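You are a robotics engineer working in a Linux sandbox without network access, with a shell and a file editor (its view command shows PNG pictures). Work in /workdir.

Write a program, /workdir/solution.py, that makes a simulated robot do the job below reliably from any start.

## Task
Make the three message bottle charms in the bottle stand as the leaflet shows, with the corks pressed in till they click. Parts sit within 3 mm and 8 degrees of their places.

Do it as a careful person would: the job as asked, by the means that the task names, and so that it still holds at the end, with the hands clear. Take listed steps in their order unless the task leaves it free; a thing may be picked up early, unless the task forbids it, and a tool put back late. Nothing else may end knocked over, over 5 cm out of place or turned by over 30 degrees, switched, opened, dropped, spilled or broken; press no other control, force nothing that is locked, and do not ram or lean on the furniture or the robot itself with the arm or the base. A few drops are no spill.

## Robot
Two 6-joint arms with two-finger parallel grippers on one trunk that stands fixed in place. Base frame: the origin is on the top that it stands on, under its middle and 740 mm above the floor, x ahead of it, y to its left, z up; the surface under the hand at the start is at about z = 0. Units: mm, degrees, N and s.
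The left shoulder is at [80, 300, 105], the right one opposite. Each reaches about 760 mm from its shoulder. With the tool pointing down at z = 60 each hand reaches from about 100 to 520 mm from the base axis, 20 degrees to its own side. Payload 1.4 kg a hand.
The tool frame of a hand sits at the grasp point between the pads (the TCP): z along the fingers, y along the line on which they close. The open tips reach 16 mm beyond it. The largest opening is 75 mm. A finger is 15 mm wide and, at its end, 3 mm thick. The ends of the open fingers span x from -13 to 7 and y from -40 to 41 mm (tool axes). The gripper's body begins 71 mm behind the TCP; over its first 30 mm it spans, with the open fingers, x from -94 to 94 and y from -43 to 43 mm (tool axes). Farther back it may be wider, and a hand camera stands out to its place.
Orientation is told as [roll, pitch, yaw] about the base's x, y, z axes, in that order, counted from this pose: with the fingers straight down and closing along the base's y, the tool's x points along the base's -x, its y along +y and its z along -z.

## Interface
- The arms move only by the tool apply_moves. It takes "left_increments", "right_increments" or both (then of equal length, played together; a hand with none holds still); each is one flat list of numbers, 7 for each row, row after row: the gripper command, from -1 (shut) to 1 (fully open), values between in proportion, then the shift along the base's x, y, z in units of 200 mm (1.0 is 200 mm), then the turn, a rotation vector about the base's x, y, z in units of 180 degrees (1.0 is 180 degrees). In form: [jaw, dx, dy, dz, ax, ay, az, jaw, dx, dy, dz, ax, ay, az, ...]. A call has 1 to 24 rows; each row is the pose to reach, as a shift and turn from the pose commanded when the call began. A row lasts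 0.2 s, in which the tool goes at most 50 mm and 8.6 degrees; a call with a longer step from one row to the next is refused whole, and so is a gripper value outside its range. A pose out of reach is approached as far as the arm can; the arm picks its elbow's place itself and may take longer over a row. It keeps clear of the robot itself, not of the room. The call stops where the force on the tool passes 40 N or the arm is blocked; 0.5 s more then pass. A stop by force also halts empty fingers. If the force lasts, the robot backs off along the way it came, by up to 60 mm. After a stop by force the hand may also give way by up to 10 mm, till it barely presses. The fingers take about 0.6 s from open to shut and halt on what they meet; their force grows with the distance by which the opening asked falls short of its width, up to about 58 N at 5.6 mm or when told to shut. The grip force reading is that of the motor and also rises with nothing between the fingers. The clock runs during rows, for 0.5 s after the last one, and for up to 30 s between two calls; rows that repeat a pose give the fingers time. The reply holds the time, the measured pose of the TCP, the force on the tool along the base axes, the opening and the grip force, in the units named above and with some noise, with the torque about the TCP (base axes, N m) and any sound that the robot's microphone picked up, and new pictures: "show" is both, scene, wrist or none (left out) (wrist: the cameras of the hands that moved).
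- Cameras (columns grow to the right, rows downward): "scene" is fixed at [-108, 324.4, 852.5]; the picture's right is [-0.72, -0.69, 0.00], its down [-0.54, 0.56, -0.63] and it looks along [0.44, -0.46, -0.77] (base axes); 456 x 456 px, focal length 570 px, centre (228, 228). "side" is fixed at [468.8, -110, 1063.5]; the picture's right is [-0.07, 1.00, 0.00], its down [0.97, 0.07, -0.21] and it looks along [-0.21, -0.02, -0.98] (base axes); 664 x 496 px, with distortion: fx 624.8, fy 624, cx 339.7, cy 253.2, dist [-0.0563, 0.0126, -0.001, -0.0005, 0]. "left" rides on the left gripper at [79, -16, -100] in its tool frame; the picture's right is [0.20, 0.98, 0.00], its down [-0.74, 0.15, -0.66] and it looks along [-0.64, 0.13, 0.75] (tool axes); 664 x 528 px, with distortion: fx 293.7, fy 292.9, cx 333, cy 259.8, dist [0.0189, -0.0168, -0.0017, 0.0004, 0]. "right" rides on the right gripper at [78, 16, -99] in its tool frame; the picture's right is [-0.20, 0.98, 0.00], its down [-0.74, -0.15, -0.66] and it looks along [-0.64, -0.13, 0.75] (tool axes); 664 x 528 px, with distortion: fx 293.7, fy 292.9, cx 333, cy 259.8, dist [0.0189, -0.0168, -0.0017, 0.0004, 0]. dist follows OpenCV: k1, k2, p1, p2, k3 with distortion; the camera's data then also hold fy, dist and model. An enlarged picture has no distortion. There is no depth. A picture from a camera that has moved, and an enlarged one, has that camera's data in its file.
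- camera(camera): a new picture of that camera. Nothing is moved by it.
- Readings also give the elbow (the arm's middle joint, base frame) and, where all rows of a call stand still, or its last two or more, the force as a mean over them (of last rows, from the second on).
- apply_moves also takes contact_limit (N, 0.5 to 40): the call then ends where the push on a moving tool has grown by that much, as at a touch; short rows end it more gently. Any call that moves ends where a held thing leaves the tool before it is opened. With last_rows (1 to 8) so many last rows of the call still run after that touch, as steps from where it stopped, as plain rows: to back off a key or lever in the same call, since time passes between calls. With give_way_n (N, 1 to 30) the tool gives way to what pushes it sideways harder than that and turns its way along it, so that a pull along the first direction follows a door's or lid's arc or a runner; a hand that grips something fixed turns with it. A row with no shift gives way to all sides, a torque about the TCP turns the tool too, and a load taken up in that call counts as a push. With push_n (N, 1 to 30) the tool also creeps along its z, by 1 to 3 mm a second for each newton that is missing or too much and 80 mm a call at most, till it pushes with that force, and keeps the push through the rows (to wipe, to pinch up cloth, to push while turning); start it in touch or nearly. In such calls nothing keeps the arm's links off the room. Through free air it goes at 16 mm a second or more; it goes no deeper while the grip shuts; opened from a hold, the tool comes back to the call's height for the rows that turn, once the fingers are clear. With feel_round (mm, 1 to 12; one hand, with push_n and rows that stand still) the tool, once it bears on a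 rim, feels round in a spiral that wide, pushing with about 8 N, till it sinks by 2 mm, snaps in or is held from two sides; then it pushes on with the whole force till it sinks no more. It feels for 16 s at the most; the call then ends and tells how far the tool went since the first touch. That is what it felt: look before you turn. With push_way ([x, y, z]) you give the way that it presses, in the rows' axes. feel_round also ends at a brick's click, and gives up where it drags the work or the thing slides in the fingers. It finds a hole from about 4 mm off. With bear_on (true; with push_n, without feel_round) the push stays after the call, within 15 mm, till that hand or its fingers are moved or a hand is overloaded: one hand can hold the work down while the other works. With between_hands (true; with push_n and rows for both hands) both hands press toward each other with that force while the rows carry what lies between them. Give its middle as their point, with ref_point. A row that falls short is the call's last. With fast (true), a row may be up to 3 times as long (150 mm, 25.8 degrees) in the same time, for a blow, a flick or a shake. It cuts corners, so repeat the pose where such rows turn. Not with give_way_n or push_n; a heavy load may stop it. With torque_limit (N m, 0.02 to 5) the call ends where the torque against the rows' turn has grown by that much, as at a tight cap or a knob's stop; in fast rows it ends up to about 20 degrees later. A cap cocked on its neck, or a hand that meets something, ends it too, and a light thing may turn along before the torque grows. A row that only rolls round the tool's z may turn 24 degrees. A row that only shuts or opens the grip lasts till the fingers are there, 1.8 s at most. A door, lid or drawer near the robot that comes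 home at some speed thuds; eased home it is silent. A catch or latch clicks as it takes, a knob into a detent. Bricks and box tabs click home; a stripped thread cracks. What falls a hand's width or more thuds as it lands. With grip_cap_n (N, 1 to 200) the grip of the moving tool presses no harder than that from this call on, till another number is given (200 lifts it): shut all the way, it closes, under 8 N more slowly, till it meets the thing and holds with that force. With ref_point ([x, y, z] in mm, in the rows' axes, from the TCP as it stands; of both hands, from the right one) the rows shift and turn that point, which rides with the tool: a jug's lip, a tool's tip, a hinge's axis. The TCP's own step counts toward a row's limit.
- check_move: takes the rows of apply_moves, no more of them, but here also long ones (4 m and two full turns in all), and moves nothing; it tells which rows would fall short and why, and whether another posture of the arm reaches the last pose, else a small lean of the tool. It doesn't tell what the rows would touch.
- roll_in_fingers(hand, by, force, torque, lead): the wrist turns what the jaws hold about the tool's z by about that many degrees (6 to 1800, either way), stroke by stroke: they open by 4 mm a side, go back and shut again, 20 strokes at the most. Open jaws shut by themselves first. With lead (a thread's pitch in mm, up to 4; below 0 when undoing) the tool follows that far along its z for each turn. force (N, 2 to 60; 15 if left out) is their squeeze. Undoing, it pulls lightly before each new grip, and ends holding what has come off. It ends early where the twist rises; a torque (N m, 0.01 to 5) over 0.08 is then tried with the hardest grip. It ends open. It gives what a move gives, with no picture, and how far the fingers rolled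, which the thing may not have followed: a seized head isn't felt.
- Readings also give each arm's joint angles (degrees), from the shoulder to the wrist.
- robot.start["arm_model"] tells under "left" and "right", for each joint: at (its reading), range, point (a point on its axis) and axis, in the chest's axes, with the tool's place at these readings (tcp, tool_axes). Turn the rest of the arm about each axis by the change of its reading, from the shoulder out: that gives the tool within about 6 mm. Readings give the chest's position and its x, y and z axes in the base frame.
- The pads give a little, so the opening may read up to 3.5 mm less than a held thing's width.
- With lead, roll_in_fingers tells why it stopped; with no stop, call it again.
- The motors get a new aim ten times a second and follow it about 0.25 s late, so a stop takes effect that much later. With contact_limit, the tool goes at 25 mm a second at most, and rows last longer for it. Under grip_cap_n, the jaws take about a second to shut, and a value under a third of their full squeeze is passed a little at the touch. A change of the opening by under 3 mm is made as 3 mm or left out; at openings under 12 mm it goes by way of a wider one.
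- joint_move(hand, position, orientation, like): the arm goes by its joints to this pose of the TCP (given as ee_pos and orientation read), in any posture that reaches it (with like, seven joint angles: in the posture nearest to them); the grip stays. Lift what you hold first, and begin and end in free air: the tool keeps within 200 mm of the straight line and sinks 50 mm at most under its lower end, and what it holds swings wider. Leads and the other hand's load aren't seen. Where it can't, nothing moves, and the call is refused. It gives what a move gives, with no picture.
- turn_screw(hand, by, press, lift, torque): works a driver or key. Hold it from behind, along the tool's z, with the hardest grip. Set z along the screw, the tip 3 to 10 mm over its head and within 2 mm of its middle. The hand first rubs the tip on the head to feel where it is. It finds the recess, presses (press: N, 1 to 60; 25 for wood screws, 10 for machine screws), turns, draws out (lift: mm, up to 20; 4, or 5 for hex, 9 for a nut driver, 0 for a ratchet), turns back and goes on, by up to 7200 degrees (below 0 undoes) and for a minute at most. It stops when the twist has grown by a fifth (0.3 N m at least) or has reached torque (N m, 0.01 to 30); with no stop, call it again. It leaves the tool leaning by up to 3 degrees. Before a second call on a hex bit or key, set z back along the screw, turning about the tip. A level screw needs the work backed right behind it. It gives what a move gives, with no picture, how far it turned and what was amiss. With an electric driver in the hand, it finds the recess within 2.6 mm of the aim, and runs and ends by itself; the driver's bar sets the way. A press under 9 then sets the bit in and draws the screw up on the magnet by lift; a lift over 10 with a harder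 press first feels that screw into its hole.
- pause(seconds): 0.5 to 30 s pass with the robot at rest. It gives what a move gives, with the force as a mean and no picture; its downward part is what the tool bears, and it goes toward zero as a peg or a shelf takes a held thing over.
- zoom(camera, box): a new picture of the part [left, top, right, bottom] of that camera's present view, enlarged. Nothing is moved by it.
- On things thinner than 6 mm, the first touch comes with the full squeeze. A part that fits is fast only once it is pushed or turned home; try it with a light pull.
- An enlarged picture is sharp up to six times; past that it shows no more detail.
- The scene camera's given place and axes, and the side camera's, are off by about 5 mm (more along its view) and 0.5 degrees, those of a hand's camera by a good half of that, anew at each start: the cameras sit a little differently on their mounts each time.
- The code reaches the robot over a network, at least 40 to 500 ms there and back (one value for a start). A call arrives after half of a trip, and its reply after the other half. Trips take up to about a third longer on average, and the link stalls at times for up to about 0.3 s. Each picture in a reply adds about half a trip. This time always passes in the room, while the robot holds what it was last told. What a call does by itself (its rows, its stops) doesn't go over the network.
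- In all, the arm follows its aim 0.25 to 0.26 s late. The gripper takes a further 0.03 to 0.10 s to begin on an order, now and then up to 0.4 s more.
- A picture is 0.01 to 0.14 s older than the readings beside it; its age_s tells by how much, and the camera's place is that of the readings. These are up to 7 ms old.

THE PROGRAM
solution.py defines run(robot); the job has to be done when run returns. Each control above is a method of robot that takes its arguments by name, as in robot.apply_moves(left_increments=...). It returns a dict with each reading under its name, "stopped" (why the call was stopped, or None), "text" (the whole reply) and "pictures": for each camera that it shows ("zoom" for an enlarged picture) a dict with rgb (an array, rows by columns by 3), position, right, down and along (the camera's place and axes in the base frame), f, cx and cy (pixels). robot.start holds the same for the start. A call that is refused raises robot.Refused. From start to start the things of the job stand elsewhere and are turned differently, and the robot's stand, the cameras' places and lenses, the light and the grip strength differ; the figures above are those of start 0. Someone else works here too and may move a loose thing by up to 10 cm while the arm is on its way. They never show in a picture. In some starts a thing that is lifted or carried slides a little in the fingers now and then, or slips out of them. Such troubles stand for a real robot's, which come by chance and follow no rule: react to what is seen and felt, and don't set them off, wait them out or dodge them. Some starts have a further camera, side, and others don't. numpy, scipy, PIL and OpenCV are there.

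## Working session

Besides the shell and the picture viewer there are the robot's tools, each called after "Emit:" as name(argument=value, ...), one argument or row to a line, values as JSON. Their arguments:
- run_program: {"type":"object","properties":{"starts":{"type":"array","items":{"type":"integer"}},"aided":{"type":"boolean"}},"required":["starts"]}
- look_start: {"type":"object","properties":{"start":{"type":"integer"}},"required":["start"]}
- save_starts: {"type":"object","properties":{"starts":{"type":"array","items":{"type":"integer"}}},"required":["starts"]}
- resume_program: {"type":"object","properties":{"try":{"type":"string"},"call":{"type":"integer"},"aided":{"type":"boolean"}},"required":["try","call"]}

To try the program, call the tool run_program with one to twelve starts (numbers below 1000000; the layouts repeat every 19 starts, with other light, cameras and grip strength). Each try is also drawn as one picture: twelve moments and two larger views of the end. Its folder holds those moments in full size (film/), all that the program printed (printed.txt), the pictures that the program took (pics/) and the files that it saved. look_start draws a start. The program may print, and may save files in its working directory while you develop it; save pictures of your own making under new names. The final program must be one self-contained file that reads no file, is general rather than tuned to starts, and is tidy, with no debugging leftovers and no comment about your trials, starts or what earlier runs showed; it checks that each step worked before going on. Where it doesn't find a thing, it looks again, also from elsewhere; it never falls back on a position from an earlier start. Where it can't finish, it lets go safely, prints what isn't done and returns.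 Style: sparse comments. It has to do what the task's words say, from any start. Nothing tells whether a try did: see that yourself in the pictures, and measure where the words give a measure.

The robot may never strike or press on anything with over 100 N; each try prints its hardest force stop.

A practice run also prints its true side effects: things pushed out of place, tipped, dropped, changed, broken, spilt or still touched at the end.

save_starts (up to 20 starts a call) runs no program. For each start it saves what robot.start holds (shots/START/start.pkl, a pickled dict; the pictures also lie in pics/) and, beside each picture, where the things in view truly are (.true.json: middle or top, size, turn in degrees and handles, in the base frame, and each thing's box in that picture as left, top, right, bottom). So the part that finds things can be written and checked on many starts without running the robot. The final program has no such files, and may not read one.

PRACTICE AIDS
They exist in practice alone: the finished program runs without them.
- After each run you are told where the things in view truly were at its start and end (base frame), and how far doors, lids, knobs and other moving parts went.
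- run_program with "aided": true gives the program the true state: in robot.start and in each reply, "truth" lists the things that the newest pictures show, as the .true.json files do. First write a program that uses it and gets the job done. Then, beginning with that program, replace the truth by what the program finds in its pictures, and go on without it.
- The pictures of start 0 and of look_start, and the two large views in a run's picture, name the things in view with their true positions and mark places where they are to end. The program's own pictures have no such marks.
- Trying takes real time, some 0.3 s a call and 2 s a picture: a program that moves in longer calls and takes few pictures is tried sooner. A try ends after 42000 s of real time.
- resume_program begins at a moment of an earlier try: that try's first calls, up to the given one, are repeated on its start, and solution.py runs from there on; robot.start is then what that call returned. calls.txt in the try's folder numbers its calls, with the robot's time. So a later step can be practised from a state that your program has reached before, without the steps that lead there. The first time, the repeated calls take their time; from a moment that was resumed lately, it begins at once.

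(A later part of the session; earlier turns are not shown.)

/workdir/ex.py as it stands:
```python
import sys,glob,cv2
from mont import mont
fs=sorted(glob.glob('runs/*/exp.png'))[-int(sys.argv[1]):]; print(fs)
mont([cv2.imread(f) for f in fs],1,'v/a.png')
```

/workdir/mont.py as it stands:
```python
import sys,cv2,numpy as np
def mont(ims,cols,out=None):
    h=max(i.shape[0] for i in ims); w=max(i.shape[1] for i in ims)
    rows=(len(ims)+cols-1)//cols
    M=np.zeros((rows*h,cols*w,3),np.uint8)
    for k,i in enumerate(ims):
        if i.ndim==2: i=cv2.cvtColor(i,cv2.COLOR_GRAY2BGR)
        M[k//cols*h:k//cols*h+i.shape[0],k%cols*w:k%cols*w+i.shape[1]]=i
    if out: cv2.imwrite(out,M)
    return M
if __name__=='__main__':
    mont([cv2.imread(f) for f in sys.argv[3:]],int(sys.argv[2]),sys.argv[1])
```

```bash
cd /workdir; cat src/e_arm.py; cat src/g_sight.py
```

```text
# ---------------------------------------------------------------- arms

def slab(*sections):
    """Corners of a solid given by sections (z, x from, x to, y from, y to)."""
    return np.array([(x, y, z) for z, x0, x1, y0, y1 in sections for x in (x0, x1) for y in (y0, y1)], float)


def skin(corners, step):
    """Points along the edges and across the faces of a solid of two sections."""
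    a, b, c = (np.linspace(0, 1, int(norm(corners[k] - corners[0]) / step) + 2) for k in (4, 2, 1))
    t = grid(a, b, c)
    t = t[((t == 0) | (t == 1)).any(1)]
    weights = np.prod([np.where(grid([0, 1], [0, 1], [0, 1])[:, k], t[:, k:k + 1], 1 - t[:, k:k + 1])
                       for k in range(3)], axis=0)
    return weights @ corners


# A finger's sections, with y counted outward from its pad.
FINGER = [(16, -6, 6.5, 0, 3), (6, -15.5, 7, 0, 5), (-10, -30.5, 7, 0, 8.5), (-34, -54, 7.5, 0, 19),
          (-52, -95, 8, 0, 27), (-68, -96, 8, 0, 27)]
BODY = [slab((-64, -94, 8, -43, 43), (-86, -94, 8, -43, 43)), slab((-86, -90, -14, -28, 28), (-175, -72, -14, -28, 28))]
FULL_OPENING = 75.0
SOFTNESS = 1.1  # mm by which the tool gives way to a newton
PARKED = np.array([0, -25, -28, 80, 0, 0.0])


def fingers(opening):
    solids = [slab(a, b) + (0, opening / 2, 0) for a, b in zip(FINGER, FINGER[1:])]
    return solids + [solid * (1, -1, 1) for solid in solids]


@functools.lru_cache(None)
def hand_points(opening, fine):
    if not fine:
        return np.unique(np.vstack(fingers(opening) + BODY), axis=0)
    return np.unique(np.vstack([skin(solid, 5 if solid[:, 2].min() >= -20 else 14) for solid in fingers(opening)]
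                               + [skin(solid, 20) for solid in BODY]).round(1), axis=0)


# Balls on the wrist and the forearm, as (link, centre with all joints at zero, radius).
ARM_BALLS = ([(3, (339, 0, z), 42) for z in (470, 500)] + [(3, (300, 0, 440), 42), (2, (265, 0, 429), 48)]
             + [(2, (x, 0, 429), 38) for x in (80, 140, 200)] + [(2, (20, 0, 369), 60)])
UPPER_BALLS = [(1, (20, 0, z), 42) for z in (170, 235, 300)] + [(0, (10, 0, 40), 70), (0, (10, 0, 100), 52)]


class Arm:
    """One arm: its commands, its readings, and the true poses behind them."""

    def __init__(self, robot, hand, estimate):
        self.robot, self.hand, self.estimate = robot, hand, estimate
        self.side = 1 if hand == "left" else -1
        self.base = shift((60, 300 * self.side, 0))
        self.reply, self.jaw, self.lash, self.travelled = robot.start, 1.0, 0.0, 0.0
        self.command = read_pose(robot.start, hand)
        self.q = self.aim
        self.mount = inv(self.command) @ View(robot.start["pictures"][hand]).told
        block = self.mount[:3, 3] + (4, 0, -10)
        ball = 20 * unit(grid(*[(-1, 0, 1)] * 3))
        self.camera_points = np.vstack([block + ball, np.linspace(block, (-10, block[1], -125), 6)])
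        self.gains, self.tints = np.ones(3, np.float32), []
        self.held, self.taken, self.grasp, self.lead = None, np.eye(4), np.eye(4), np.zeros(3)
        self.snapped = self.crept = False

    @property
    def errors(self):
        return self.estimate[self.hand]

    @property
    def opening(self):
        return self.reply[self.hand + "_gripper_width"]

    @property
    def force(self):
        return np.array(self.reply.get(self.hand + "_mean force", self.reply[self.hand + "_ft_force"]))

    def foot(self, errors):
        return self.base @ nudge(errors[ERROR["foot"]])

    def true_pose(self, q, errors=None, torque=None):
        errors = self.errors if errors is None else errors
        q = q + joint_error(errors, loads(q) if torque is None else torque, self.lash)
        return self.foot(errors) @ fk(q) @ nudge(errors[ERROR["drift"]])

    def joints_at(self, reading):
        return ik(inv(self.base) @ reading, reached=True)

    def joints_for(self, T):
        """The readings at which the tool truly stands at T."""
        errors = self.errors
        q = ik(inv(self.foot(errors)) @ T @ inv(nudge(errors[ERROR["drift"]])))
        return q - joint_error(errors, loads(q - errors[ERROR["offset"]]), self.lash)

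    @property
    def tool(self):
        return self.true_pose(self.q)

    @property
    def lens(self):
        """The camera's pose in the tool's frame."""
        return nudge(self.errors[ERROR["mount"]]) @ self.mount

    def frames(self, q):
        return self.foot(self.errors) @ np.array(links(q + joint_error(self.errors, loads(q), 0.0)))

    def shape(self, frames, opening, fine):
        """Points and radii that cover the hand and the forearm, for many postures."""
        own = np.vstack([hand_points(round(opening), fine), self.camera_points])
        pts = [move(frames[5] @ TOOL, own)] + [move(frames[k], [centre]) for k, centre, _ in ARM_BALLS]
        spare = np.clip((10 - own[:, 2]) * 0.035, 0, 3)
        return np.concatenate(pts, axis=1), np.r_[spare, [ball[2] for ball in ARM_BALLS]]

    def parked(self, which):
        frames = links(PARKED)
        return [(move(self.base @ frames[k], centre), radius) for k, centre, radius in which]

    def note(self, reply):
        self.reply = reply
        for sound in re.findall("snap|click|pop", str(reply.get("heard"))):
            self.snapped = sound != "pop"
        self.arrive(self.joints_at(read_pose(reply, self.hand)))

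    def arrive(self, q):
        self.lash = float(np.clip(self.lash + (q[0] - self.q[0]) / 0.08, -1, 1))
        self.travelled += np.abs(q - self.q).max()
        self.q = q

    def follow(self, path, jaws=None, **options):
        """Plays rows of joint angles; gives the reason if the robot stopped them."""
        poses = self.base @ fk(np.array(path))
        jaws = [self.jaw] * len(poses) if jaws is None else jaws
        for k in range(0, len(poses), 24):
            rows = [[jaw, *(T[:3, 3] - self.command[:3, 3]) / 200, *rotvec(T[:3, :3] @ self.command[:3, :3].T) / 180]
                    for jaw, T in zip(jaws[k:k + 24], poses[k:k + 24])]
            try:
                reply = self.robot.apply_moves(**{self.hand + "_increments": np.ravel(rows).tolist()}, **options)
            except self.robot.Refused as refusal:
                raise Trouble(f"a move was refused: {refusal}")
            self.command, self.jaw = poses[k + len(rows) - 1], jaws[k + len(rows) - 1]
            if not reply["stopped"]:
                for q in path[k:k + len(rows)]:
                    if abs(q[0] - self.q[0]) > 0.5:
                        self.arrive(q)
            self.note(reply)
            short = re.findall(r"short by ([\d.]+) mm", reply["text"])
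            if reply["stopped"] or max(map(float, short), default=0) > 2.5:
                self.command = read_pose(reply, self.hand)
                return reply["stopped"] or "the pose is out of reach"
        return None

    def check_command(self):
        """In free air: brings the pose that is thought to be commanded in line with the readings."""
        reading = read_pose(self.reply, self.hand)
        far, turned = gap(self.command, reading)
        self.command = blend(self.command, reading, 1.0 if self.crept or far > 7 or turned > 2.5 else 0.15)
        self.crept = False

    @property
    def aim(self):
        """The joint angles that are commanded."""
        return self.joints_at(self.command)

    def straight(self, T, step):
        """Joint angles along a straight line to a true pose."""
        A = self.true_pose(self.aim)
        far, turned = gap(A, T)
        n = int(max(far / step, turned / min(7.0, step / 2))) + 1
        return self.joints_for(np.array([blend(A, T, (k + 1) / n) for k in range(n)]))

    def line(self, T, step=15.0, **options):
        """A straight move to a true pose; gives the reason if it was stopped."""
        path = self.straight(shift(self.lead) @ T, step)
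        if slack(path).min() < -1:
            raise Trouble("a straight move is out of reach")
        return self.follow([*path, path[-1]], **options)

    def approach(self, *poses, step=10.0):
        """Goes through poses in free air, and learns on the way how far the tool trails its command."""
        for T in poses:
            stopped = self.line(T, step)
            if stopped:
                raise Trouble(f"the {self.hand} arm was stopped: {stopped}")
            self.lead = np.clip(self.lead + 0.65 * self.short_of(T), -4, 4)

    def wiggle(self, T):
        """Circles round a pose that the tool presses toward, so that a part that has caught on a rim slips in."""
        circles = np.repeat([1.5, 2.5, 0], [8, 8, 2])[:, None] * bearing(np.arange(18) * 45.0)
        return self.follow(self.joints_for(shift(self.lead + self.short_of(T) * (1, 1, 0) + circles) @ T))

    def short_of(self, T):
        """The way that the fingertips or the held part still have to go to a pose."""
        point = EZ * 12 if self.held is None else self.grasp[:3, 3]
        return move(T, point) - move(self.tool, point)

    def rise(self, T):
        """Goes up toward a pose as far as the joints allow."""
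        path, self.lead = np.clip(self.straight(T, 10.0), LOW, HIGH), np.zeros(3)
        path = [self.aim, *path[np.isfinite(path).all(1)]]
        self.go_freely(path[1:] + path[-1:])

    def go_freely(self, path):
        stopped = self.follow(path)
        if stopped:
            raise Trouble(f"the {self.hand} arm was stopped: {stopped}")
        self.check_command()

    def swing(self, stops):
        """Goes through sets of joint angles, in rows as long as are allowed."""
        path, q, self.lead = [], self.aim, np.zeros(3)
        for goal in stops:
            n = 1
            while True:
                steps = np.linspace(q, goal, n + 1)
                poses = fk(steps)
                if all(far < 38 and turned < 7.8 for far, turned in map(gap, poses, poses[1:])):
                    break
                n += 1
            path += list(steps[1:])
            q = goal
        self.go_freely(path + [q])

    def set_opening(self, mm, rows=2, **options):
        jaw = float(np.clip(2 * mm / FULL_OPENING - 1, -1, 1))
        self.follow([self.aim] * rows, [jaw] * rows, **options)

    def holds(self):
        least = 2 * self.held.radius - 6
        if self.opening > least and self.reply["stopped"]:
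            self.set_opening(0)
        return self.opening > least

    def push(self, newtons):
        self.crept = True
        self.follow([self.aim] * 8, push_n=newtons)

    def ease_off(self):
        """Takes back most of the way by which a push has crept past what it pressed on."""
        self.command = read_pose(self.reply, self.hand) @ shift(EZ * np.clip(SOFTNESS * self.force[2], 0, 32))
        self.lead = np.zeros(3)
        self.line(self.tool @ shift(EZ * 4), 6.0)

    def balance(self, view):
        """Sets the camera's colours so that the boards' felt is neutral."""
        for name in set(view.matched) - {"stand"}:
            own = grid(np.arange(-100, 101, 10), [-110, -90, 0, 10, 110], [FELT_Z])
            uv = view.pixels(move(self.estimate.place(name), own))
            felt = sample(view.rgb, uv)[view.sees(uv)] + 1
            self.tints += list(felt[:, 1:2] / felt)
        if self.tints:
            view.gains = self.gains = np.median(self.tints, axis=0).astype(np.float32)

    def mask(self, view):
        T = view.T @ inv(self.lens)
        for solid in fingers(self.opening) + BODY:
            view.hide(move(T, solid), 1.0)

    def picture(self):
        """A wide picture, and the camera's pose as a function of this arm's errors."""
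        view = View(self.robot.camera(camera=self.hand)["pictures"][self.hand])
        q = self.joints_at(view.told @ inv(self.mount))
        torque = loads(q)
        self.estimate.age(self.hand, self.travelled)
        self.travelled = 0.0

        def camera(errors):
            return self.true_pose(q, errors, torque) @ nudge(errors[ERROR["mount"]]) @ self.mount

        view.T = camera(self.errors)
        self.mask(view)
        return view, camera

    def enlarge(self, wide, pts, most=6.0):
        """An enlarged picture round some points of a wide one."""
        uv = wide.pixels(pts)
        half = np.clip(((uv.max(0) - uv.min(0)) / wide.size).max(), 1 / most, 1) * (wide.size - 1) / 2
        middle = np.clip((uv.max(0) + uv.min(0)) / 2, half, wide.size - 1 - half)
        box = np.round(np.r_[middle - half, middle + half]).astype(int).tolist()
        view = View(self.robot.zoom(camera=self.hand, box=box)["pictures"]["zoom"])
        view.T, view.gains = wide.T @ inv(wide.told) @ view.told, self.gains
        self.mask(view)
        return view


# ---------------------------------------------------------------- keeping track of parts

COUNTS = {"bottle": 3, "cork": 3, **{colour: 1 for colour in CHROMA}}
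LEVELS = (STAND_TOP, 20.0, 18.0, FELT_Z, 0.0)
FLOORS = (STAND_FLOOR, BOARD[2])


def new_part(look):
    kind = "pearl" if look in PEARLS else "scroll" if look in CHROMA else look
    return Part(kind, look if look in CHROMA else None, np.eye(4))


def off_ray(view, point, other):
    """Distance of a point from the line of sight to another."""
    return norm(np.cross(unit(other - view.eye), point - view.eye))


class Watch(Cell):
    """Finds the loose parts and keeps their poses up to date."""

    def __init__(self, robot):
        super().__init__(robot)
        self.rejected, self.last_seen, self.installed = [], {}, {}

    def missing(self):
        return [look for look, count in COUNTS.items() if sum(part.look == look for part in self.parts) < count]

    def look(self, arm):
        """A wide picture; the parts, and the pictures of them, keep their places beside the nearest fixture."""
        before = self.estimate.places()
        view = super().look(arm)
        for part in self.parts:
            nearest = min(before, key=lambda name: norm(part.place - before[name][:3, 3]))
            name = nearest if part.home is None else "stand"
            change = self.estimate.place(name) @ inv(before[name])
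            if part.home is not None or norm(move(change, part.place) - part.place) < 12:
                part.T = change @ part.T
                if part.view is not None:
                    part.view.T = change @ part.view.T
        return view

    @staticmethod
    def zoom(arm, wide, *balls):
        """An enlarged picture that holds some balls, each given as (middle, radius)."""
        ring = bearing(np.arange(0, 360, 30.0))
        return arm.enlarge(wide, np.vstack([point + half * ring @ along_axis(point - wide.eye).T
                                            for point, half in balls]))

    def resting(self, part, view, point, axis, along=0.0):
        """The pose of a part that rests on something, with one point of its axis in the line of sight to a point."""
        ray = unit(point - view.eye)
        for level in LEVELS:
            place = view.eye + ray * (level + part.depth(axis) + along * axis[2] - view.eye[2]) / ray[2] - along * axis
            if self.ground(place) > level - 0.6:
                break
        return pose(along_axis(axis), place)

    def holes(self):
        """The mouth, radius and floor height of every hole."""
        return [(move(place, (x, y, top)), radius, STAND_FLOOR if name == "stand" else BOARD[2])
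                for name, place in self.estimate.places().items()
                for y, _, _, top, xs, radius in RACKS[name] for x in xs]

    def seat(self, part):
        """Uses that a part stands or lies on a level face, where its fitted pose agrees with that."""
        def impose(k, error, doubt):
            gain = part.P @ k / (k @ part.P @ k + doubt ** 2)
            part.T, part.P = shifted(part.T, gain * error), part.P - np.outer(gain, k @ part.P)

        under = self.ground(move(part.T, np.outer([-0.7, 0, 0.7, -1.2, 1.2], EZ * part.reach)))
        slope_allowed = 0.2 if part.kind == "bottle" and np.ptp(under) < 1 else 0.09
        upright, lying = abs(part.axis[2]) > 0.993, abs(part.axis[2]) < slope_allowed and np.ptp(under[:3]) < 1
        if upright:
            for k in (0, 1):
                impose(np.eye(6)[3 + k], np.degrees(np.cross(part.axis, EZ * np.sign(part.axis[2]))[k]), 0.05)
        elif lying:
            impose(np.r_[0, 0, 0, unit(np.cross(EZ, part.axis))], np.degrees(part.axis[2]), 0.3)
        pts = move(part.T, part.points())
        low = pts[pts[:, 2] < pts[:, 2].min() + 1.0].mean(0)
        low[2] = part.place[2] - part.depth(part.axis)
        doubt = part.P[:3, 2] / (part.P[2, 2] + 0.25 ** 2)
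        errors = [level - low[2] for level in {*LEVELS, *FLOORS, *self.supports(part, low)}
                  if np.isclose(self.supports(part, low + doubt * (level - low[2])), level).any()]
        error = min(errors, key=abs, default=-99)
        afloat = 6.0 if part.kind == "bottle" and (upright or lying) else 1.5
        if -afloat - 3 * math.sqrt(part.P[2, 2]) < error < 1.5 + 5 * math.sqrt(part.P[2, 2]):
            impose(np.eye(6)[2], error, 0.25)

    def supports(self, part, low):
        """The heights that a part's lowest point may have at some place."""
        heights = list(self.ground(low + grid([-3, 3], [-3, 3], [0])))
        for mouth, radius, floor in self.holes():
            if norm((low - mouth)[:2]) < 6 and part.axis[2] > 0.99:
                heights += [floor] if radius > part.radius else [mouth[2] - 8] * (part.kind == "cork")
        return heights

    def identify(self, arm, wide, look, point, direction):
        """Takes an enlarged picture of a spotted place; gives the part that is there, if any."""
        part = new_part(look)
        if direction is EZ:
            poses = [self.resting(part, wide, point, EZ, 29.0)]
        else:
            across = None if direction is None else np.cross(direction, point - wide.eye)
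            poses = [self.resting(part, wide, point, axis) for axis in part.axes(across)]
        reach = 18 if part.kind == "bottle" and direction is not EZ else 8
        scores, places = part.slide(wide, poses, reach)
        if scores.max() < 0.25:
            return None
        view = self.zoom(arm, wide, (places[scores.argmax()], part.reach + 18))
        quality, part.T, part.P = part.locate(view, poses, reach, spread(5, 8))
        if not part.plausible(view, part.T, quality) or any(other.distance(part.place) < 0 for other in self.parts):
            return None
        part.score, part.view = quality, view
        self.seat(part)
        return part

    def scan(self, arm, wide, middle, half):
        """Adds the parts that a wide picture shows round a point and that are not known yet."""
        self.cloth.carve(wide)
        holes = [mouth for mouth, _, _ in self.holes()]
        for strength, look, point, direction in spot(wide, COUNTS, middle, half):
            wanted = look in self.missing()
            known = [part for part in self.parts if part.look == look or part.home is not None or not wanted]
            line = point + unit(wide.eye - point) * np.arange(-25, 90, 4.0)[:, None]
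            misses = sum(look == name and norm(point - at) < 12 for name, at in self.rejected)
            if (any(part.distance(line).min() < 5 for part in known) or self.behind_leaflet(point) > 3
                    or (look == "cork" and min(off_ray(wide, hole, point) for hole in holes) < 9)
                    or (not wanted and strength < (0.62 if look == "cork" else 0.48))
                    or misses >= (3 if wanted else 1)):
                continue
            part = self.identify(arm, wide, look, point, direction)
            if part is None:
                self.rejected.append((look, point))
            else:
                self.parts.append(part)

    def survey(self, wanted, near=None):
        """Looks over the table, beginning near a point, till the wanted parts are found."""
        stand = self.estimate.place("stand")
        stops = [("right", (300, 40)), ("right", (120, 100)), ("right", (-100, 100)), ("left", (-200, 60)),
                 ("left", (-380, 130)), ("right", (420, 120)), ("right", (380, -40)), ("right", (150, -60)),
                 ("right", (0, 170)), ("right", (-120, -60)), ("left", (-380, -30)), ("left", (-250, 200))]
        stops = [(self.arms[hand], move(stand, (*at, 0))) for hand, at in stops]
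        if near is not None:
            stops = [(self.nearest_arm(near), near * (1, 1, 0))] + sorted(stops, key=lambda stop: norm(stop[1] - near))
        for k, (arm, target) in enumerate(stops * 2):
            if not set(wanted) & set(self.missing()) and (near is not None or k >= 5):
                return
            wide = self.look_at(arm, target, 330 if k < len(stops) else 270, slant=30 if k < len(stops) else 12)
            if wide is not None:
                self.scan(arm, wide, wide.eye, 420)

    def nearest_arm(self, point):
        return min(self.arms.values(), key=lambda arm: norm(point - arm.base[:3, 3]) + 60 * arm.side)

    def inspect(self, part):
        """Fits a part afresh in a close picture, together with its last one; forgets it if it isn't there."""
        across = None if part.view is None else part.place - part.view.eye
        for slant in (28, 42, 12):
            for arm in (self.nearest_arm(part.place), self.other(self.nearest_arm(part.place))):
                wide = self.look_at(arm, part.place, 200, slant=slant, across=across)
                if wide is not None:
                    break
            else:
                continue
            view = self.zoom(arm, wide, (part.place, part.reach + 16))
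            axes = part.axes()
            if part.kind == "bottle":
                axes = axes[(np.abs(axes @ part.axis) > 0.92) | (axes[:, 2] == 1)]
            poses = [part.T] + [pose(along_axis(axis, part.T[:3, :3]), part.place) for axis in axes]
            quality, T, P = part.locate(view, poses, 9, spread(5, 8), part.view)
            if part.plausible(view, T, quality):
                part.T, part.P, part.score, part.view, part.sure = T, P, quality, view, True
                self.seat(part)
                twins = [other for other in self.parts if other is not part and other.distance(part.place) < 0]
                if any(other.home is not None for other in twins):
                    break
                self.parts = [other for other in self.parts if other not in twins]
                self.scan(arm, wide, part.place, 130)
                return True
            if quality < 0.35 and slant != 28:
                break
        self.forget(part)
        return False

    def weed(self):
        """Where more parts of a sort are known than there are, takes a closer look at the least clear ones."""
        for look, count in COUNTS.items():
            for _ in range(4):
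                alike = [part for part in self.parts if part.look == look]
                doubtful = [part for part in alike if not part.sure and part.home is None]
                if len(alike) > count and doubtful:
                    self.inspect(min(doubtful, key=lambda part: part.score))

    def forget(self, part):
        self.parts = [other for other in self.parts if other is not part]
        self.rejected, self.last_seen[part.look] = [], part.place

    def follow_up(self, part, view, reach=5):
        """Corrects a part's pose by one more picture; tells whether it is still there."""
        start = pose(part.T[:3, :3], part.slide(view, [part.T], reach)[1][0])
        share, T, P = part.fit(view, part.T, part.P + spread(0.8, 1.0), start)
        quality = (share + part.agreement(view, T)) / 2
        if quality < 0.4:
            return False
        part.T, part.P, part.view = pose(along_axis(T[:3, 2], part.T[:3, :3]), T[:3, 3]), P, view
        return True

    def gauge(self, arm, view):
        """Measures how the held part sits between the fingers: as it was taken, unless it has clearly slid."""
        part, tool = arm.held, view.T @ inv(arm.lens)
        pad, axes, part.shaded = shift((0, 0, 10)), np.kron(np.eye(2), tool[:3, :3]), True
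        turns = [0] if part.kind == "pearl" else [0, *np.arange(-90, -1, 6.0), *np.arange(6, 91, 6.0)]
        poses = [tool @ pad @ pose(turn(EY, a)) @ inv(pad) @ arm.taken for a in turns]
        scores, places = part.slide(view, poses, 9)
        likely = dict.fromkeys([0, *np.argsort(0.002 * np.abs(turns) - part.evidence(view, poses, scores))[:3]])
        fits = []
        for slid, k in [(False, 0)] + [(True, k) for k in likely]:
            start = pose(poses[k][:3, :3], places[k]) if slid else poses[0]
            mm = max(0.7, norm(start[:3, 3] - poses[k][:3, 3]))
            pitch = 3.0 if k or part.kind == "bottle" else 0.2
            share, T, _ = part.fit(view, poses[k], axes @ spread((mm, 0.6, mm), (0.6, pitch, 0.6)) @ axes.T, start)
            quality = (share + part.agreement(view, T)) / 2
            toll = 0.03 * slid + 0.04 * (k > 0) + 0.0015 * angle(T[:3, 2], poses[0][:3, 2])
            fits.append((part.evidence(view, [T], [quality])[0] - toll, quality, slid, T))
        part.shaded = False
        _, quality, slid, T = max(fits, key=lambda fit: fit[0])
        if quality < 0.3:
            raise Trouble(f"the {part} does not show in the fingers")
        part.T, arm.grasp = T, inv(tool) @ T
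        if slid:
            arm.taken = arm.grasp
        return quality
```

```bash
cd /workdir; grep -n "pink_mask" src/*.py; sed -n '/^def pink_mask/,$p' src/d_parts.py; cat solution.py | tail -22; cat src/x_dev.py src/x_only.py src/x_exp.py src/x_restore.py; cat res.sh lg.sh t65.py
```

```text
src/d_parts.py:436:def pink_mask(view):
src/d_parts.py:442:    count, labels, stats, _ = cv2.connectedComponentsWithStats(pink_mask(view))
src/d_parts.py:453:        masks.append(sample(pink_mask(view) * cloth_mask(view), view.pixels(pts)))
def pink_mask(view):
    return (likeness(shades(view.rgb, view.gains, "pink"), "pink") > 0.5).astype(np.uint8) * view.free


def cloth_mask(view):
    """Where the floral fabric is in a wide picture."""
    count, labels, stats, _ = cv2.connectedComponentsWithStats(pink_mask(view))
    per_pixel = (view.eye[2] / view.f) ** 2
    mask = np.isin(labels, [k for k in range(1, count) if stats[k, 4] * per_pixel > 700]).astype(np.uint8)
    return cv2.morphologyEx(mask, cv2.MORPH_CLOSE, cv2.getStructuringElement(cv2.MORPH_ELLIPSE, (13, 13)))


def cloth_moved(before, after, point):
    """Whether the fabric's pattern round a point differs between two pictures from the same place."""
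    span = np.arange(-70, 71.0)
    pts, seen, masks = (point * (1, 1, 0) + grid(span, span, [12])).reshape(len(span), -1, 3), True, []
    for view in (before, after):
        masks.append(sample(pink_mask(view) * cloth_mask(view), view.pixels(pts)))
        seen = seen & view.sees(view.pixels(pts))
    change = ((masks[0] != masks[1]) & seen).astype(np.uint8)
    return cv2.morphologyEx(change, cv2.MORPH_OPEN, np.ones((4, 4))).sum() > 350


class Cloth:
    """The space that the fabric may fill: what no picture has shown to be free of it."""
    LOW, STEP, SIZE = np.array([100.0, -750.0, 3.0]), 6.0, (100, 210, 13)

    def __init__(self):
        self.cells = self.LOW + self.STEP * grid(*map(np.arange, self.SIZE))
        self.pro, self.con, self.field = np.zeros(len(self.cells)), np.zeros(len(self.cells)), None

    def carve(self, view):
        uv = view.pixels(self.cells)
        k = np.flatnonzero(view.sees(uv) & (unit(self.cells - view.eye)[:, 2] < -0.45))
        j, i = np.round(uv[k]).astype(int).T
        inside = cv2.dilate(cloth_mask(view), np.ones((3, 3)))[i, j]
        self.pro[k] += inside
        self.con[k] += 1 - inside
        self.field = None

    def distance(self, pts):
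        if self.field is None:
            filled = np.cumprod((self.pro > 4 * self.con).reshape(self.SIZE), axis=2) > 0
            self.field = np.full(self.SIZE, 99.0)
            if filled.any():
                self.field = self.STEP * (ndimage.distance_transform_edt(~filled)
                                          - ndimage.distance_transform_edt(filled))
                self.field -= np.sign(self.field) * self.STEP / 2
        at = (pts - self.LOW) / self.STEP
        above = np.maximum(at[:, 2] - self.SIZE[2] + 1, 0) * self.STEP
        return ndimage.map_coordinates(self.field, at.T, order=1, mode="nearest") + above


def bars(glass, cloth):
    """For each pixel of a picture from above, how well a lying bottle fits there, and its direction."""
    span, size = np.arange(-36, 37.0, 2), glass.shape[::-1]
    around, yaws, scores = np.dstack([*np.meshgrid(span, span), np.zeros((37, 37))]), np.arange(0, 180, 7.5), []
    glass, maybe = (cv2.resize(image.astype(np.float32), None, fx=0.5, fy=0.5, interpolation=cv2.INTER_AREA)
                    for image in (glass, glass + 0.25 * cloth))
    for yaw in yaws:
        x, y, _ = np.abs(np.moveaxis(around @ turn(EZ, yaw), -1, 0))
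        bar, beside = (x < 25) & (y < 7), (x < 36) & (y < 15) & ((x > 28) | (y > 10))
        scores.append(cv2.filter2D(maybe, -1, np.float32(bar / bar.sum()))
                      - cv2.filter2D(glass, -1, np.float32(beside / beside.sum())))
    return (cv2.resize(np.max(scores, axis=0), size),
            cv2.resize(yaws[np.argmax(scores, axis=0)], size, interpolation=cv2.INTER_NEAREST))


def spot(view, looks, middle, half):
    """Places round a point of a wide picture that may show a part: (strength, look, point, direction of its length)."""
    low = np.maximum(middle[:2] - half, (90, -860))
    high = np.maximum(np.minimum(middle[:2] + half, (720, 420)), low + 80)
    rgb, valid, pts = view.from_above(low, high, 1.0, 15.0)
    valid &= (norm(pts - view.eye) < 540) & (unit(pts - view.eye)[..., 2] < -0.52)
    shade = {bright: shades(rgb, view.gains, name) for bright, name in ((True, "pink"), (False, None))}
    cloth = sample(cv2.dilate(cloth_mask(view), np.ones((5, 5))), view.pixels(pts)) > 0
    found = []
    for look in looks:
        own = (likeness(shade[look in CHROMA], look) * (valid & ~cloth)).astype(np.float32)
        if look == "bottle":
            best, yaws = bars(own, cloth)
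            found += [(best[i, j], look, pts[i, j], bearing(yaws[i, j])) for i, j in summits(best * valid, 0.3, 17)]
        else:
            blob = cv2.GaussianBlur(own, (0, 0), 3.5) - 0.5 * cv2.GaussianBlur(own, (0, 0), 12)
            found += [(blob[i, j], look, pts[i, j], None)
                      for i, j in summits(blob, 0.45 if look == "cork" else 0.22, 17)]
    if "bottle" in looks:
        rgb, valid, pts = view.from_above(low, high, 1.0, 62.0)
        light = np.log(rgb[..., 2] + 4)

        def at(offset):
            return cv2.warpAffine(light, np.c_[np.eye(2), -offset[:2]], light.shape[::-1],
                                  borderMode=cv2.BORDER_REPLICATE)

        ring = sum(np.clip(at(9.3 * d) - np.maximum(at(6.3 * d), at(12.3 * d)), -0.1, 0.2)
                   for d in bearing(np.arange(0, 360, 22.5))) / 3.2
        ring *= valid & (norm(pts - view.eye) < 500) & (unit(pts - view.eye)[..., 2] < -0.6)
        found += [(ring[i, j] + 0.2, "bottle", pts[i, j], EZ) for i, j in summits(ring, 0.35, 17)]
    return sorted(found, key=lambda item: -item[0])
    return turn(EZ, yaw) @ turn(EX, side) @ turn(EY, np.negative(lean)) @ DOWN

def run(robot):
    T0=read_pose(robot.start,'left'); S=dict(T=T0); ims=[]
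    out=unit(T0[:3,0]*(1,1,0)); side=np.cross(EZ,out)
    def at(a=0,s=0,z=0,pitch=0,roll=0,yaw=0):
        p=T0[:3,3]+12*T0[:3,2]
        return shift(p+a*out+s*side+z*EZ)@pose(turn(EZ,yaw)@turn(side,pitch)@turn(out,roll))@shift(-p)@T0
    def go(*poses,step=10,jaw=-1,**kw):
        P=[];A=S['T']
        for B in poses:
            f,t=gap(A,B); n=int(max(f/step,t/(24 if kw.get('fast') else 8)))+1
            P+=[blend(A,B,(k+1)/n) for k in range(n)]; A=B
        P+=[A]
        for k in range(0,len(P),24):
            rows=[[jaw,*(T[:3,3]-S['T'][:3,3])/200,*rotvec(T[:3,:3]@S['T'][:3,:3].T)/180] for T in P[k:k+24]]
            r=robot.apply_moves(left_increments=np.ravel(rows).tolist(),**kw); S['T']=P[k:k+24][-1]
            if r['stopped'] or 'short by' in r['text']: print(r['stopped'],re.findall('short by.*',r['text']))
    def shot():
        ims.append(cv2.resize(robot.camera(camera='left')['pictures']['left']['rgb'][0:340,160:520,::-1],(198,187),interpolation=cv2.INTER_AREA))
    go(at(z=42),step=140,fast=True); shot(); go(at(z=60),at(z=70,pitch=40)); shot(); go(at(z=80,pitch=60,a=-20)); shot(); go(at(z=80,pitch=60,a=-50)); shot(); go(at(z=80,a=-50)); shot()
    cv2.imwrite('exp.png',np.hstack(ims))


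import pickle, time, traceback
np.set_printoptions(precision=2, suppress=True, linewidth=200)
DEV = dict(views=[], robot=None, n=0, k=-1, things=[], fits=[], t0=time.time())
LOGF = open('log.txt', 'w')
def say(*a):
    print('[%d %ds]' % (DEV['n'], time.time() - DEV['t0']), *a, file=LOGF, flush=True)
def note_truth(truth):
    if isinstance(truth, dict): truth = truth.get('things') or sum([v.get('things', v) if isinstance(v, dict) else v for v in truth.values()], [])
    DEV['truth'] = truth
    for t in truth:
        many = t['name'] in ('charm bottle', 'cork stopper')
        DEV['things'] = [o for o in DEV['things'] if o['name'] != t['name'] or (many and norm(np.subtract(o['centre'], t['centre'])) > 15)] + [t]
class Spy:
    def __init__(s, robot):
        s._r = robot; s.start = robot.start; s.Refused = robot.Refused
        if robot.start.get('truth'): note_truth(robot.start['truth'])
    def __getattr__(s, name):
        f = getattr(s._r, name)
        def call(**kw):
            r = f(**kw); DEV['n'] += 1
            if r.get('pictures'): DEV['pic'] = list(r['pictures'].values())[0]; DEV['k'] += len(r['pictures'])
            if r.get('truth'): note_truth(r['truth'])
            if r.get('stopped'): say('STOP', r['stopped'])
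            for l in r['text'].split('\n'):
                if l.split(':')[0].split('_')[0] not in ('clock', 'left', 'right', 'chest position', 'chest axes') and name not in ('camera', 'zoom') and l.strip() and 'joints allow' not in l: say('TEXT', l[:300])
            return r
        return call
def keep(view, arm, tag):
    view.k = len(DEV['views'])
    DEV['views'].append(dict(n=DEV['n'], k=DEV['k'], things=list(DEV['things']), leaflet=DEV.get('leaflet'), tag=tag, hand=arm.hand, pic={k: v for k, v in DEV['pic'].items() if k != 'rgb'}, T=view.T.copy(), lens=arm.lens,
        opening=arm.opening, places=arm.estimate.places(), truth=DEV.get('truth'), q=arm.q.copy(), tool=arm.tool, gains=view.gains, grasp=arm.grasp.copy() if arm.held else None))
def after(cls, name):
    def wrap_(g):
        f = getattr(cls, name)
        def h(*a, **k):
            t = time.time(); r = f(*a, **k); DEV['dt'] = time.time() - t; g(r, *a, **k); return r
        setattr(cls, name, h)
    return wrap_
_look = Cell.look
def look(self, arm):
    before = arm.tool @ arm.lens; DEV['leaflet'] = self.leaflet; DEV['cell'] = self
    v = _look(self, arm); keep(v, arm, 'wide')
    say('look', 'v%d' % v.k, arm.hand, arm.q.round(), [m[:2] for m in v.matched], *(['ASTRAY', self.astray] if self.astray else []), 'inno', np.array(gap(before, v.T)))
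    return v
Cell.look = look
@after(Arm, 'enlarge')
def _(v, self, *a, **k): keep(v, self, 'zoom')
def true_of(part, T):
    cell = DEV['cell']; word = {'cork': 'stopper'}.get(part.kind, part.kind)
    ts = [t for t in DEV.get('truth') or [] if t['name'].endswith(word) and t['name'].startswith(part.colour or '')]
    if not ts: return ''
    G = gauge(cell); t = min(ts, key=lambda t: norm(move(G, t['centre']) - T[:3, 3]))
    return 'err %s tilt %.0f/%s' % ((T[:3, 3] - move(G, t['centre'])).round(1), angle(T[:3, 2], EZ), t['tilt'])
def gauge(cell):
    A = []; B = []
    for t in DEV['things']:
        for n in RACKS:
            if n.split()[0] in t['name'] and n.split()[-1] in t['name'] and (n == 'stand') == ('stand' in t['name']):
                A.append(t['centre'][:2]); B.append(cell.estimate[n][:2])
    if not A: return np.eye(4)
    A, B = np.array(A), np.array(B); a, b = A - A.mean(0), B - B.mean(0)
    th = np.degrees(np.arctan2((a[:, 0] * b[:, 1] - a[:, 1] * b[:, 0]).sum(), (a * b).sum()))
    return flat(*B.mean(0), th) @ flat(*-A.mean(0), 0)
def fitted(tag, part, view, T, text):
    DEV['fits'].append(dict(tag=tag, kind=part.kind, colour=part.colour, view=view.k, T=T.copy(), text=text, n=DEV['n']))
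    say(tag, 'f%d' % (len(DEV['fits']) - 1), part, T[:3, 3].round(1), T[:3, 2].round(2), text, true_of(part, T))
@after(Part, 'plausible')
def _(r, part, view, T, quality): fitted('seen' if r else 'NOT', part, view, T, 'q%.2f c%.2f m%.3f k%.1f' % (quality, *part.colouring(view, T), part.marks(view, T)))
@after(Watch, 'follow_up')
def _(r, self, part, view, *a, **k): fitted('follow' if r else 'NOFOLLOW', part, view, part.T, '')
@after(Watch, 'gauge')
def _(r, self, arm, view): fitted('gauge', arm.held, view, arm.held.T, 'q%.2f at %s ax %s' % (r, arm.grasp[:3, 3].round(1), arm.grasp[:3, 2].round(2)))
@after(Watch, 'seat')
def _(r, self, part): say('   seated', part.place.round(1), true_of(part, part.T))
@after(Arm, 'line')
def _(r, arm, T, step=15.0, **k): say('  line', arm.hand, 'left', (arm.tool[:3, 3] - T[:3, 3]).round(2), '%.2f' % gap(arm.tool, T)[1], 'F', arm.force.round(1), 'w', arm.opening)
@after(Arm, 'wiggle')
def _(r, arm, T): say('  WIGGLE', arm.hand, 'left', (arm.tool[:3, 3] - T[:3, 3]).round(2), 'F', arm.force.round(1))
@after(Arm, 'set_opening')
def _(r, arm, mm, *a, **k): say('  jaw', mm, k, arm.opening, arm.reply[arm.hand + '_grasp_force'])
@after(Part, 'eyelet')
def _(r, part, view): say('  eyelet', heading(r[0][:3, 0]).round(1), '%.2f' % r[1])
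@after(Arm, 'push')
def _(r, arm, n): say('  push', n, 'F', arm.force.round(1), 'z %.1f' % arm.tool[2, 3], 'snapped' if arm.snapped else '')
@after(Arm, 'ease_off')
def _(r, arm): say('  eased', 'F', arm.force.round(1), 'z %.1f' % arm.tool[2, 3])
_check = Arm.check_command
def check_command(arm):
    d = arm.command[:3, 3] - read_pose(arm.reply, arm.hand)[:3, 3]
    if norm(d) > 4 or arm.crept: say('  command off', d.round(1))
    _check(arm)
Arm.check_command = check_command
@after(Job, 'peer')
def _(v, self, slot): say('PEER', slot, 'v%d' % v.k, 'slant %.0f' % angle(v.eye - self.mouth('bottle', slot), EZ), sorted(k for k, s in self.installed if s == slot))
def attempt(self, step, *a):
    name = step.__name__ + ' ' + ' '.join(str(getattr(x, 'hand', x)) for x in a)
    try:
        self.free_hands()
        if step.__name__ in ('install', 'align'): snapshot(self, 's%d' % DEV['n']); say('BEGIN', name, 'clock', max(arm.reply['clock'] for arm in self.arms.values()))
        step(*a)
    except Trouble as e:
        say('TROUBLE', name, e); snapshot(self, 't%d' % DEV['n']); DEV['troubles'] = DEV.get('troubles', 0) + 1
        if DEV['troubles'] < 7: print('T%d' % DEV['n'], name, e)
        if DEV['troubles'] > 12: finish(); raise SystemExit
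    except Exception:
        say('CRASH', traceback.format_exc()); print('CRASH', name)
        DEV['crashes'] = DEV.get('crashes', 0) + 1
        if DEV['crashes'] > 2: finish(); raise SystemExit
    if step.__name__ == 'install': finish()
Job.attempt = attempt
_plan = Planner.plan
def plan(self, part, slot):
    t = time.time(); p = _plan(self, part, slot)
    if True:
        if p is None: say('PLAN', part, 'NONE'); snapshot(self, 'noplan%d' % DEV['n'])
        else:
            g = inv(p.pick.tool) @ part.T
            say('PLAN', part, part.place.round(), part.axis.round(2), p.arm.hand, 'home' if p.target is None else 'up' if p.target.poses[0][2, 2] > .9 else 'relay', 'cost %.0f' % p.cost, 'at', g[:3, 3].round(1), 'lean %.0f' % np.degrees(np.arctan2(-g[0, 2], -g[2, 2])), 'open', p.pick.opening, 'fab %.0f' % p.pick.fabric, '%.0fs' % (time.time() - t))
    return p
Planner.plan = plan
@after(Hands, 'lift')
def _(r, self, arm, part, hold):
    if DEV.pop('cm', None): say('LIFT', 'alone' if r else 'CAUGHT', 'fab', round(hold.fabric)); r or print('fabric', round(hold.fabric), r)
_cm = cloth_moved
def cloth_moved(a, b, p):
    DEV['cm'] = 1; say('  same place?', np.array(gap(a.T, b.T))); return _cm(a, b, p)
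def snapshot(cell, name):
    parts = [dict(p.__dict__, view=p.view.k if p.view is not None else None) for p in cell.parts]
    pickle.dump(dict(parts=parts, x=cell.estimate.x, P=cell.estimate.P, leaflet=cell.leaflet, pro=cell.cloth.pro.astype(np.int16), con=cell.cloth.con.astype(np.int16), n=DEV['n'], aligned=cell.aligned, tried=cell.tried, last_seen=cell.last_seen, held={h: cell.parts.index(a.held) if a.held in cell.parts else None for h, a in cell.arms.items()},
        arms={h: {k: v for k, v in a.__dict__.items() if k not in ('robot', 'estimate', 'held', 'reply')} for h, a in cell.arms.items()}), open(name + '.pkl', 'wb'))
def finish():
    pickle.dump(DEV['views'], open('views.pkl', 'wb')); pickle.dump(DEV['fits'], open('fits.pkl', 'wb'))

ORDER = {"bottle": [None] * 3}

_run = run
def run(robot):
    try: _run(Spy(robot))
    finally: say('END'); finish()

def restore(folder, name, robot=None):
    import pickle, glob, os
    S = pickle.load(open(f'{folder}/{name}.pkl', 'rb'))
    V = pickle.load(open(f'{folder}/views.pkl', 'rb'))
    files = [f for f in sorted(glob.glob(f'{folder}/pics/*.png')) if not os.path.basename(f).startswith('000')]
    def view(k):
        if k is None or not files: return None
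        d = V[k]; v = View(dict(d['pic'], rgb=cv2.imread(files[d['k']])[..., ::-1])); v.T = d['T']; v.gains = np.float32(d['gains']); v.k = k
        for s in fingers(d['opening']) + BODY: v.hide(move(v.T @ inv(d['lens']), s), 1)
        return v
    class R: start = pickle.load(open('/workdir/shots/1/start.pkl', 'rb'))
    cell = Job(R); cell.robot = robot
    cell.estimate.x, cell.estimate.P, cell.estimate.known = S['x'], S['P'], set(RACKS)
    cell.leaflet = S['leaflet']; cell.cloth.pro, cell.cloth.con = S['pro'].astype(float), S['con'].astype(float)
    for d in S['parts']:
        p = Part(d['kind'], d['colour'], d['T']); p.__dict__.update(d); p.view = view(d['view']); cell.parts.append(p)
        if p.home is not None: cell.installed[p.kind, p.home] = p
    for h, a in cell.arms.items():
        a.__dict__.update(S['arms'][h]); a.robot = robot
        a.reply = dict(R.start, **{h + '_gripper_width': (a.jaw + 1) * 37.5})
        if S.get('held', {}).get(h) is not None: a.held = cell.parts[S['held'][h]]
    cell.tried = S.get('tried', []); cell.n = S['n']; cell.aligned = S.get('aligned', set()); cell.last_seen = S.get('last_seen', {})
    return cell
#!/bin/bash
# res.sh run snapshot "python statement on cell"
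cat > /workdir/src/x_res.py <<F

def run(robot):
    robot=Spy(robot); DEV['n']=${2:1}
    try:
        cell=restore('/workdir/runs/$1','$2',robot); DEV['cell']=cell
        DEV['things']=pickle.load(open('/workdir/runs/$1/views.pkl','rb'))[25]['things']
        for h,a in cell.arms.items(): a.reply=dict(a.reply,**robot.start)
        $3
        say('DONE')
    except Exception:
        say(traceback.format_exc()); print('CRASH')
    finish()
F
cd /workdir; ./build.sh x_dev x_restore $4 x_res
#!/bin/bash
# lg.sh run from to [grep -v pattern]: log lines between two call numbers
awk -v a=$2 -v b=$3 '{n=substr($1,2)+0; if (n>=a && n<=b) print}' /workdir/runs/$1/log.txt | grep -v -E "${4:-zzzz}" | sed -E 's/ [0-9]+s\]/]/; s/\[ +/[/g; s/ +/ /g; s/\. / /g; s/\.\]/]/g' | cut -c1-${5:-170}
from dev import *
import re
ims=[]
for s in sys.argv[2:]:
    run=f'{sys.argv[1]}_start{s}'; V=load(run); L=open(f'runs/{run}/log.txt').read().split('\n')
    i=next(k for k,l in enumerate(L) if 'LIFT CAUGHT' in l)
    k0=[int(re.search(r'look v(\d+)',x).group(1)) for x in L[:i] if ' look v' in x][-1]
    ks=[k for k in range(k0,len(V)) if V[k]['tag']=='wide'][:7]
    for k in ks:
        im=cv2.imread(V[k]['file'])[0:340,160:520]
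        ims.append(label(cv2.resize(im,(198,187),interpolation=cv2.INTER_AREA),f"{s} v{k} n{V[k]['n']}",'%s'%V[k]['tool'][:3,3].round()))
mont(ims,7,'v/a.png')
```

Emit:
resume_program(
  try="038_start203",
  call=194,
)

```text
start 203: the program ran to its end; ended at 358 s after 10 calls; force stops 0; side effects: vial is still touched; picture: runs/042_start203/film.png
truly, at the start (base frame, mm): charm bottle middle [420.0, -13.0, 10.0], turned 89.0 degrees; pink glass pearl middle [223.0, -369.0, 7.0], turned -2.0 degrees; blue paper scroll middle [271.0, -566.0, 23.0], turned 58.0 degrees; charm bottle middle [382.0, 181.0, 10.0], turned 179.0 degrees; yellow glass pearl middle [288.0, -461.0, 15.0], turned 153.0 degrees; green paper scroll middle [225.0, -415.0, 23.0], turned 165.0 degrees; charm bottle middle [262.0, 120.0, 37.0], turned -113.0 degrees; teal glass pearl middle [240.0, -571.0, 15.0], turned -61.0 degrees; red paper scroll middle [237.0, -494.0, 23.0], turned -18.0 degrees; cork stopper middle [402.0, 86.0, 10.0], turned -101.0 degrees; cork stopper middle [466.0, -57.0, 10.0], turned 8.0 degrees; cork stopper middle [209.0, 125.0, 18.0], turned 39.0 degrees; bottle charm leaflet middle [521.0, -321.0, 133.0], turned -91.0 degrees; floral fabric middle [288.0, 280.0, 22.0], its own corners [[220.0, 370.0, 5.0], [161.0, 274.0, 0.0], [300.0, 191.0, 24.0], [410.0, 196.0, 1.0]], 23% lying open; bottle stand middle [217.0, -247.0, 11.0], turned -90.0 degrees; purple paper scroll middle [317.0, -527.0, 23.0], turned -90.0 degrees
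truly, at the end (base frame, mm): charm bottle middle [217.0, -247.0, 41.0], turned -179.0 degrees; pink glass pearl middle [223.0, -369.0, 7.0], turned -2.0 degrees; blue paper scroll middle [271.0, -566.0, 23.0], turned 58.0 degrees; charm bottle middle [383.0, 132.0, 90.0], turned 179.0 degrees; yellow glass pearl middle [288.0, -461.0, 15.0], turned 153.0 degrees; green paper scroll middle [225.0, -415.0, 23.0], turned 165.0 degrees; charm bottle middle [217.0, -191.0, 41.0], turned -172.0 degrees; teal glass pearl middle [240.0, -571.0, 15.0], turned -61.0 degrees; red paper scroll middle [237.0, -494.0, 23.0], turned -18.0 degrees; cork stopper middle [402.0, 86.0, 10.0], turned -101.0 degrees; cork stopper middle [466.0, -57.0, 10.0], turned 8.0 degrees; cork stopper middle [209.0, 125.0, 18.0], turned 39.0 degrees; bottle board middle [257.0, 8.0, 10.0], turned -90.0 degrees; floral fabric middle [290.0, 268.0, 21.0], its own corners [[221.0, 371.0, 6.0], [159.0, 274.0, 0.0], [283.0, 177.0, 28.0], [381.0, 171.0, 1.0]], 25% lying open; bottle stand middle [217.0, -247.0, 11.0], turned -90.0 degrees; bottle charm leaflet middle [521.0, -321.0, 133.0], turned -91.0 degrees
```

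```bash
cd /workdir; ls runs | tail -20; for s in 241 260 279 203 336; do echo == $s; grep -n -m1 -B14 "LIFT CAUGHT" runs/041_start$s/log.txt | grep -E "PLAN|jaw|LIFT" | cut -c1-200; done
```

```text
038_start122
038_start123
038_start124
038_start131
038_start150
038_start169
038_start184
038_start203
038_start222
039_start203
040_start203
041_start203
041_start241
041_start260
041_start279
041_start298
041_start317
041_start336
041_start355
042_start203
== 241
158-[168 355s] PLAN bottle [380. 181.  10.] [-0.02  1.    0.01] left relay cost 149 at [22.  0. 12.] lean -90 open 33.5 fab 12 18s
159-[169 360s]   jaw 33.5 {} 33.0 0.1
168-[179 382s]   jaw 0 {'grip_cap_n': 35} 19.2 34.9
172:[182 400s] LIFT CAUGHT fab 12
== 260
170-[173 369s]   jaw 0 {'grip_cap_n': 35} 19.0 33.9
174:[176 386s] LIFT CAUGHT fab 12
== 279
145-[154 351s]   jaw 33.5 {} 34.1 0.1
155-[164 368s]   jaw 0 {'grip_cap_n': 35} 19.2 34.6
159:[167 383s] LIFT CAUGHT fab 11
== 203
186-[199 386s] PLAN bottle [380. 182.  10.] [-0.04  1.    0.01] left relay cost 159 at [22. -0. 12.] lean -90 open 33.5 fab 10 10s
187-[200 393s]   jaw 33.5 {} 33.0 0.0
196-[209 411s]   jaw 0 {'grip_cap_n': 35} 19.0 35.3
200:[212 429s] LIFT CAUGHT fab 10
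== 336
326-[206 429s]   jaw 0 {'grip_cap_n': 35} 19.0 33.9
333:[209 439s] LIFT CAUGHT fab 10
```

```bash
cd /workdir; python3 ex.py 1; python3 -c "
import cv2
a=cv2.imread('v/a.png'); print(a.shape)
"; ls runs/041_start241; cat runs/041_start241/calls.txt | sed -n 165,200p | cut -c1-150
```

```text
['runs/042_start203/exp.png']
(187, 990, 3)
calls.txt
film
film.png
fits.pkl
log.txt
pics
printed.txt
s164.pkl
s54.pkl
s87.pkl
solution.py
views.pkl
165 298.1 s apply_moves
166 302.1 s apply_moves
167 302.3 s camera
168 302.7 s zoom
169 315.6 s apply_moves
170 321.2 s apply_moves
171 322.2 s apply_moves
172 322.4 s camera
173 322.9 s zoom
174 323.8 s zoom
175 325.7 s apply_moves
176 327.0 s apply_moves
177 328.2 s apply_moves
178 329.3 s apply_moves
179 331.0 s apply_moves
180 332.9 s apply_moves
181 334.1 s apply_moves
182 334.4 s camera
183 338.0 s apply_moves
184 338.3 s camera
185 338.6 s zoom
186 340.9 s apply_moves
187 342.2 s apply_moves
188 343.3 s apply_moves
189 344.7 s apply_moves
190 346.0 s apply_moves
191 347.9 s apply_moves
192 348.1 s camera
193 348.5 s zoom
194 355.9 s apply_moves
195 357.2 s apply_moves
196 357.4 s camera
197 357.8 s zoom
198 359.5 s apply_moves
199 360.9 s apply_moves
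200 362.0 s apply_moves
```

Emit:
look_start(
  start=241,
)

```text
clock: 0.0
left_ee_pos: [398.1, 297.2, 122.0]
left_orientation: [-0.2, 1.1, 0.0]
left_ft_force: [0.2, 0.2, 0.0]
left_wrist_torque: [-0.02, -0.01, 0.0]
left_gripper_width: 75.0
left_grasp_force: 0.0
left_joint angles: [0.4, 25.8, 0.0, 73.6, 81.6, 89.8, 0.4]
left_elbow: [194.9, 298.8, 343.1]
right_ee_pos: [397.7, -296.9, 120.7]
right_orientation: [0.2, 1.8, 0.0]
right_ft_force: [-0.2, 0.1, -0.4]
right_wrist_torque: [0.0, 0.02, -0.05]
right_gripper_width: 75.0
right_grasp_force: 0.0
right_joint angles: [0.4, 26.4, 0.0, 73.2, 82.1, 89.8, 0.3]
right_elbow: [198.1, -298.9, 341.1]
chest position: [0.3, 0.1, 105.0]
chest axes: [[1.0, 0.0, 0.0], [0.0, 1.0, 0.0], [0.0, 0.0, 1.0]]
pictures: runs/043_start241/pics/000_scene.png, runs/043_start241/pics/000_right.png, runs/043_start241/pics/000_left.png, runs/043_start241/pics/000_side.png
```

View /workdir/v/a.png

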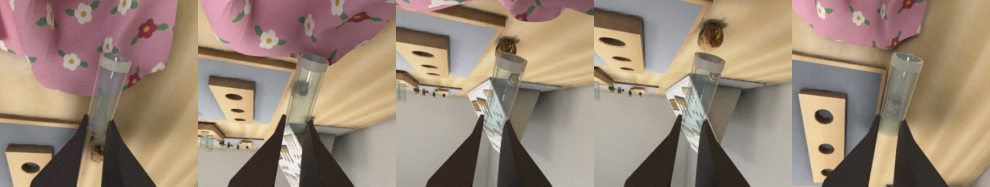

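View /workdir/runs/043_start241/pics/000_left.png

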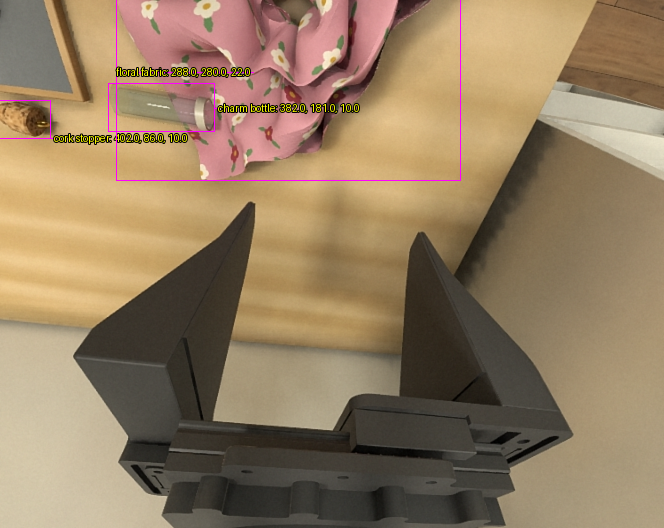

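```bash
cd /workdir; python3 mk.py "go(at(z=42)); shot(); go(at(z=92)); shot(); go(at(z=92,a=-25)); shot(); go(at(z=92,a=-50)); shot(); go(at(z=92,a=-50,pitch=25)); shot()"
```

```text
(no output)
```

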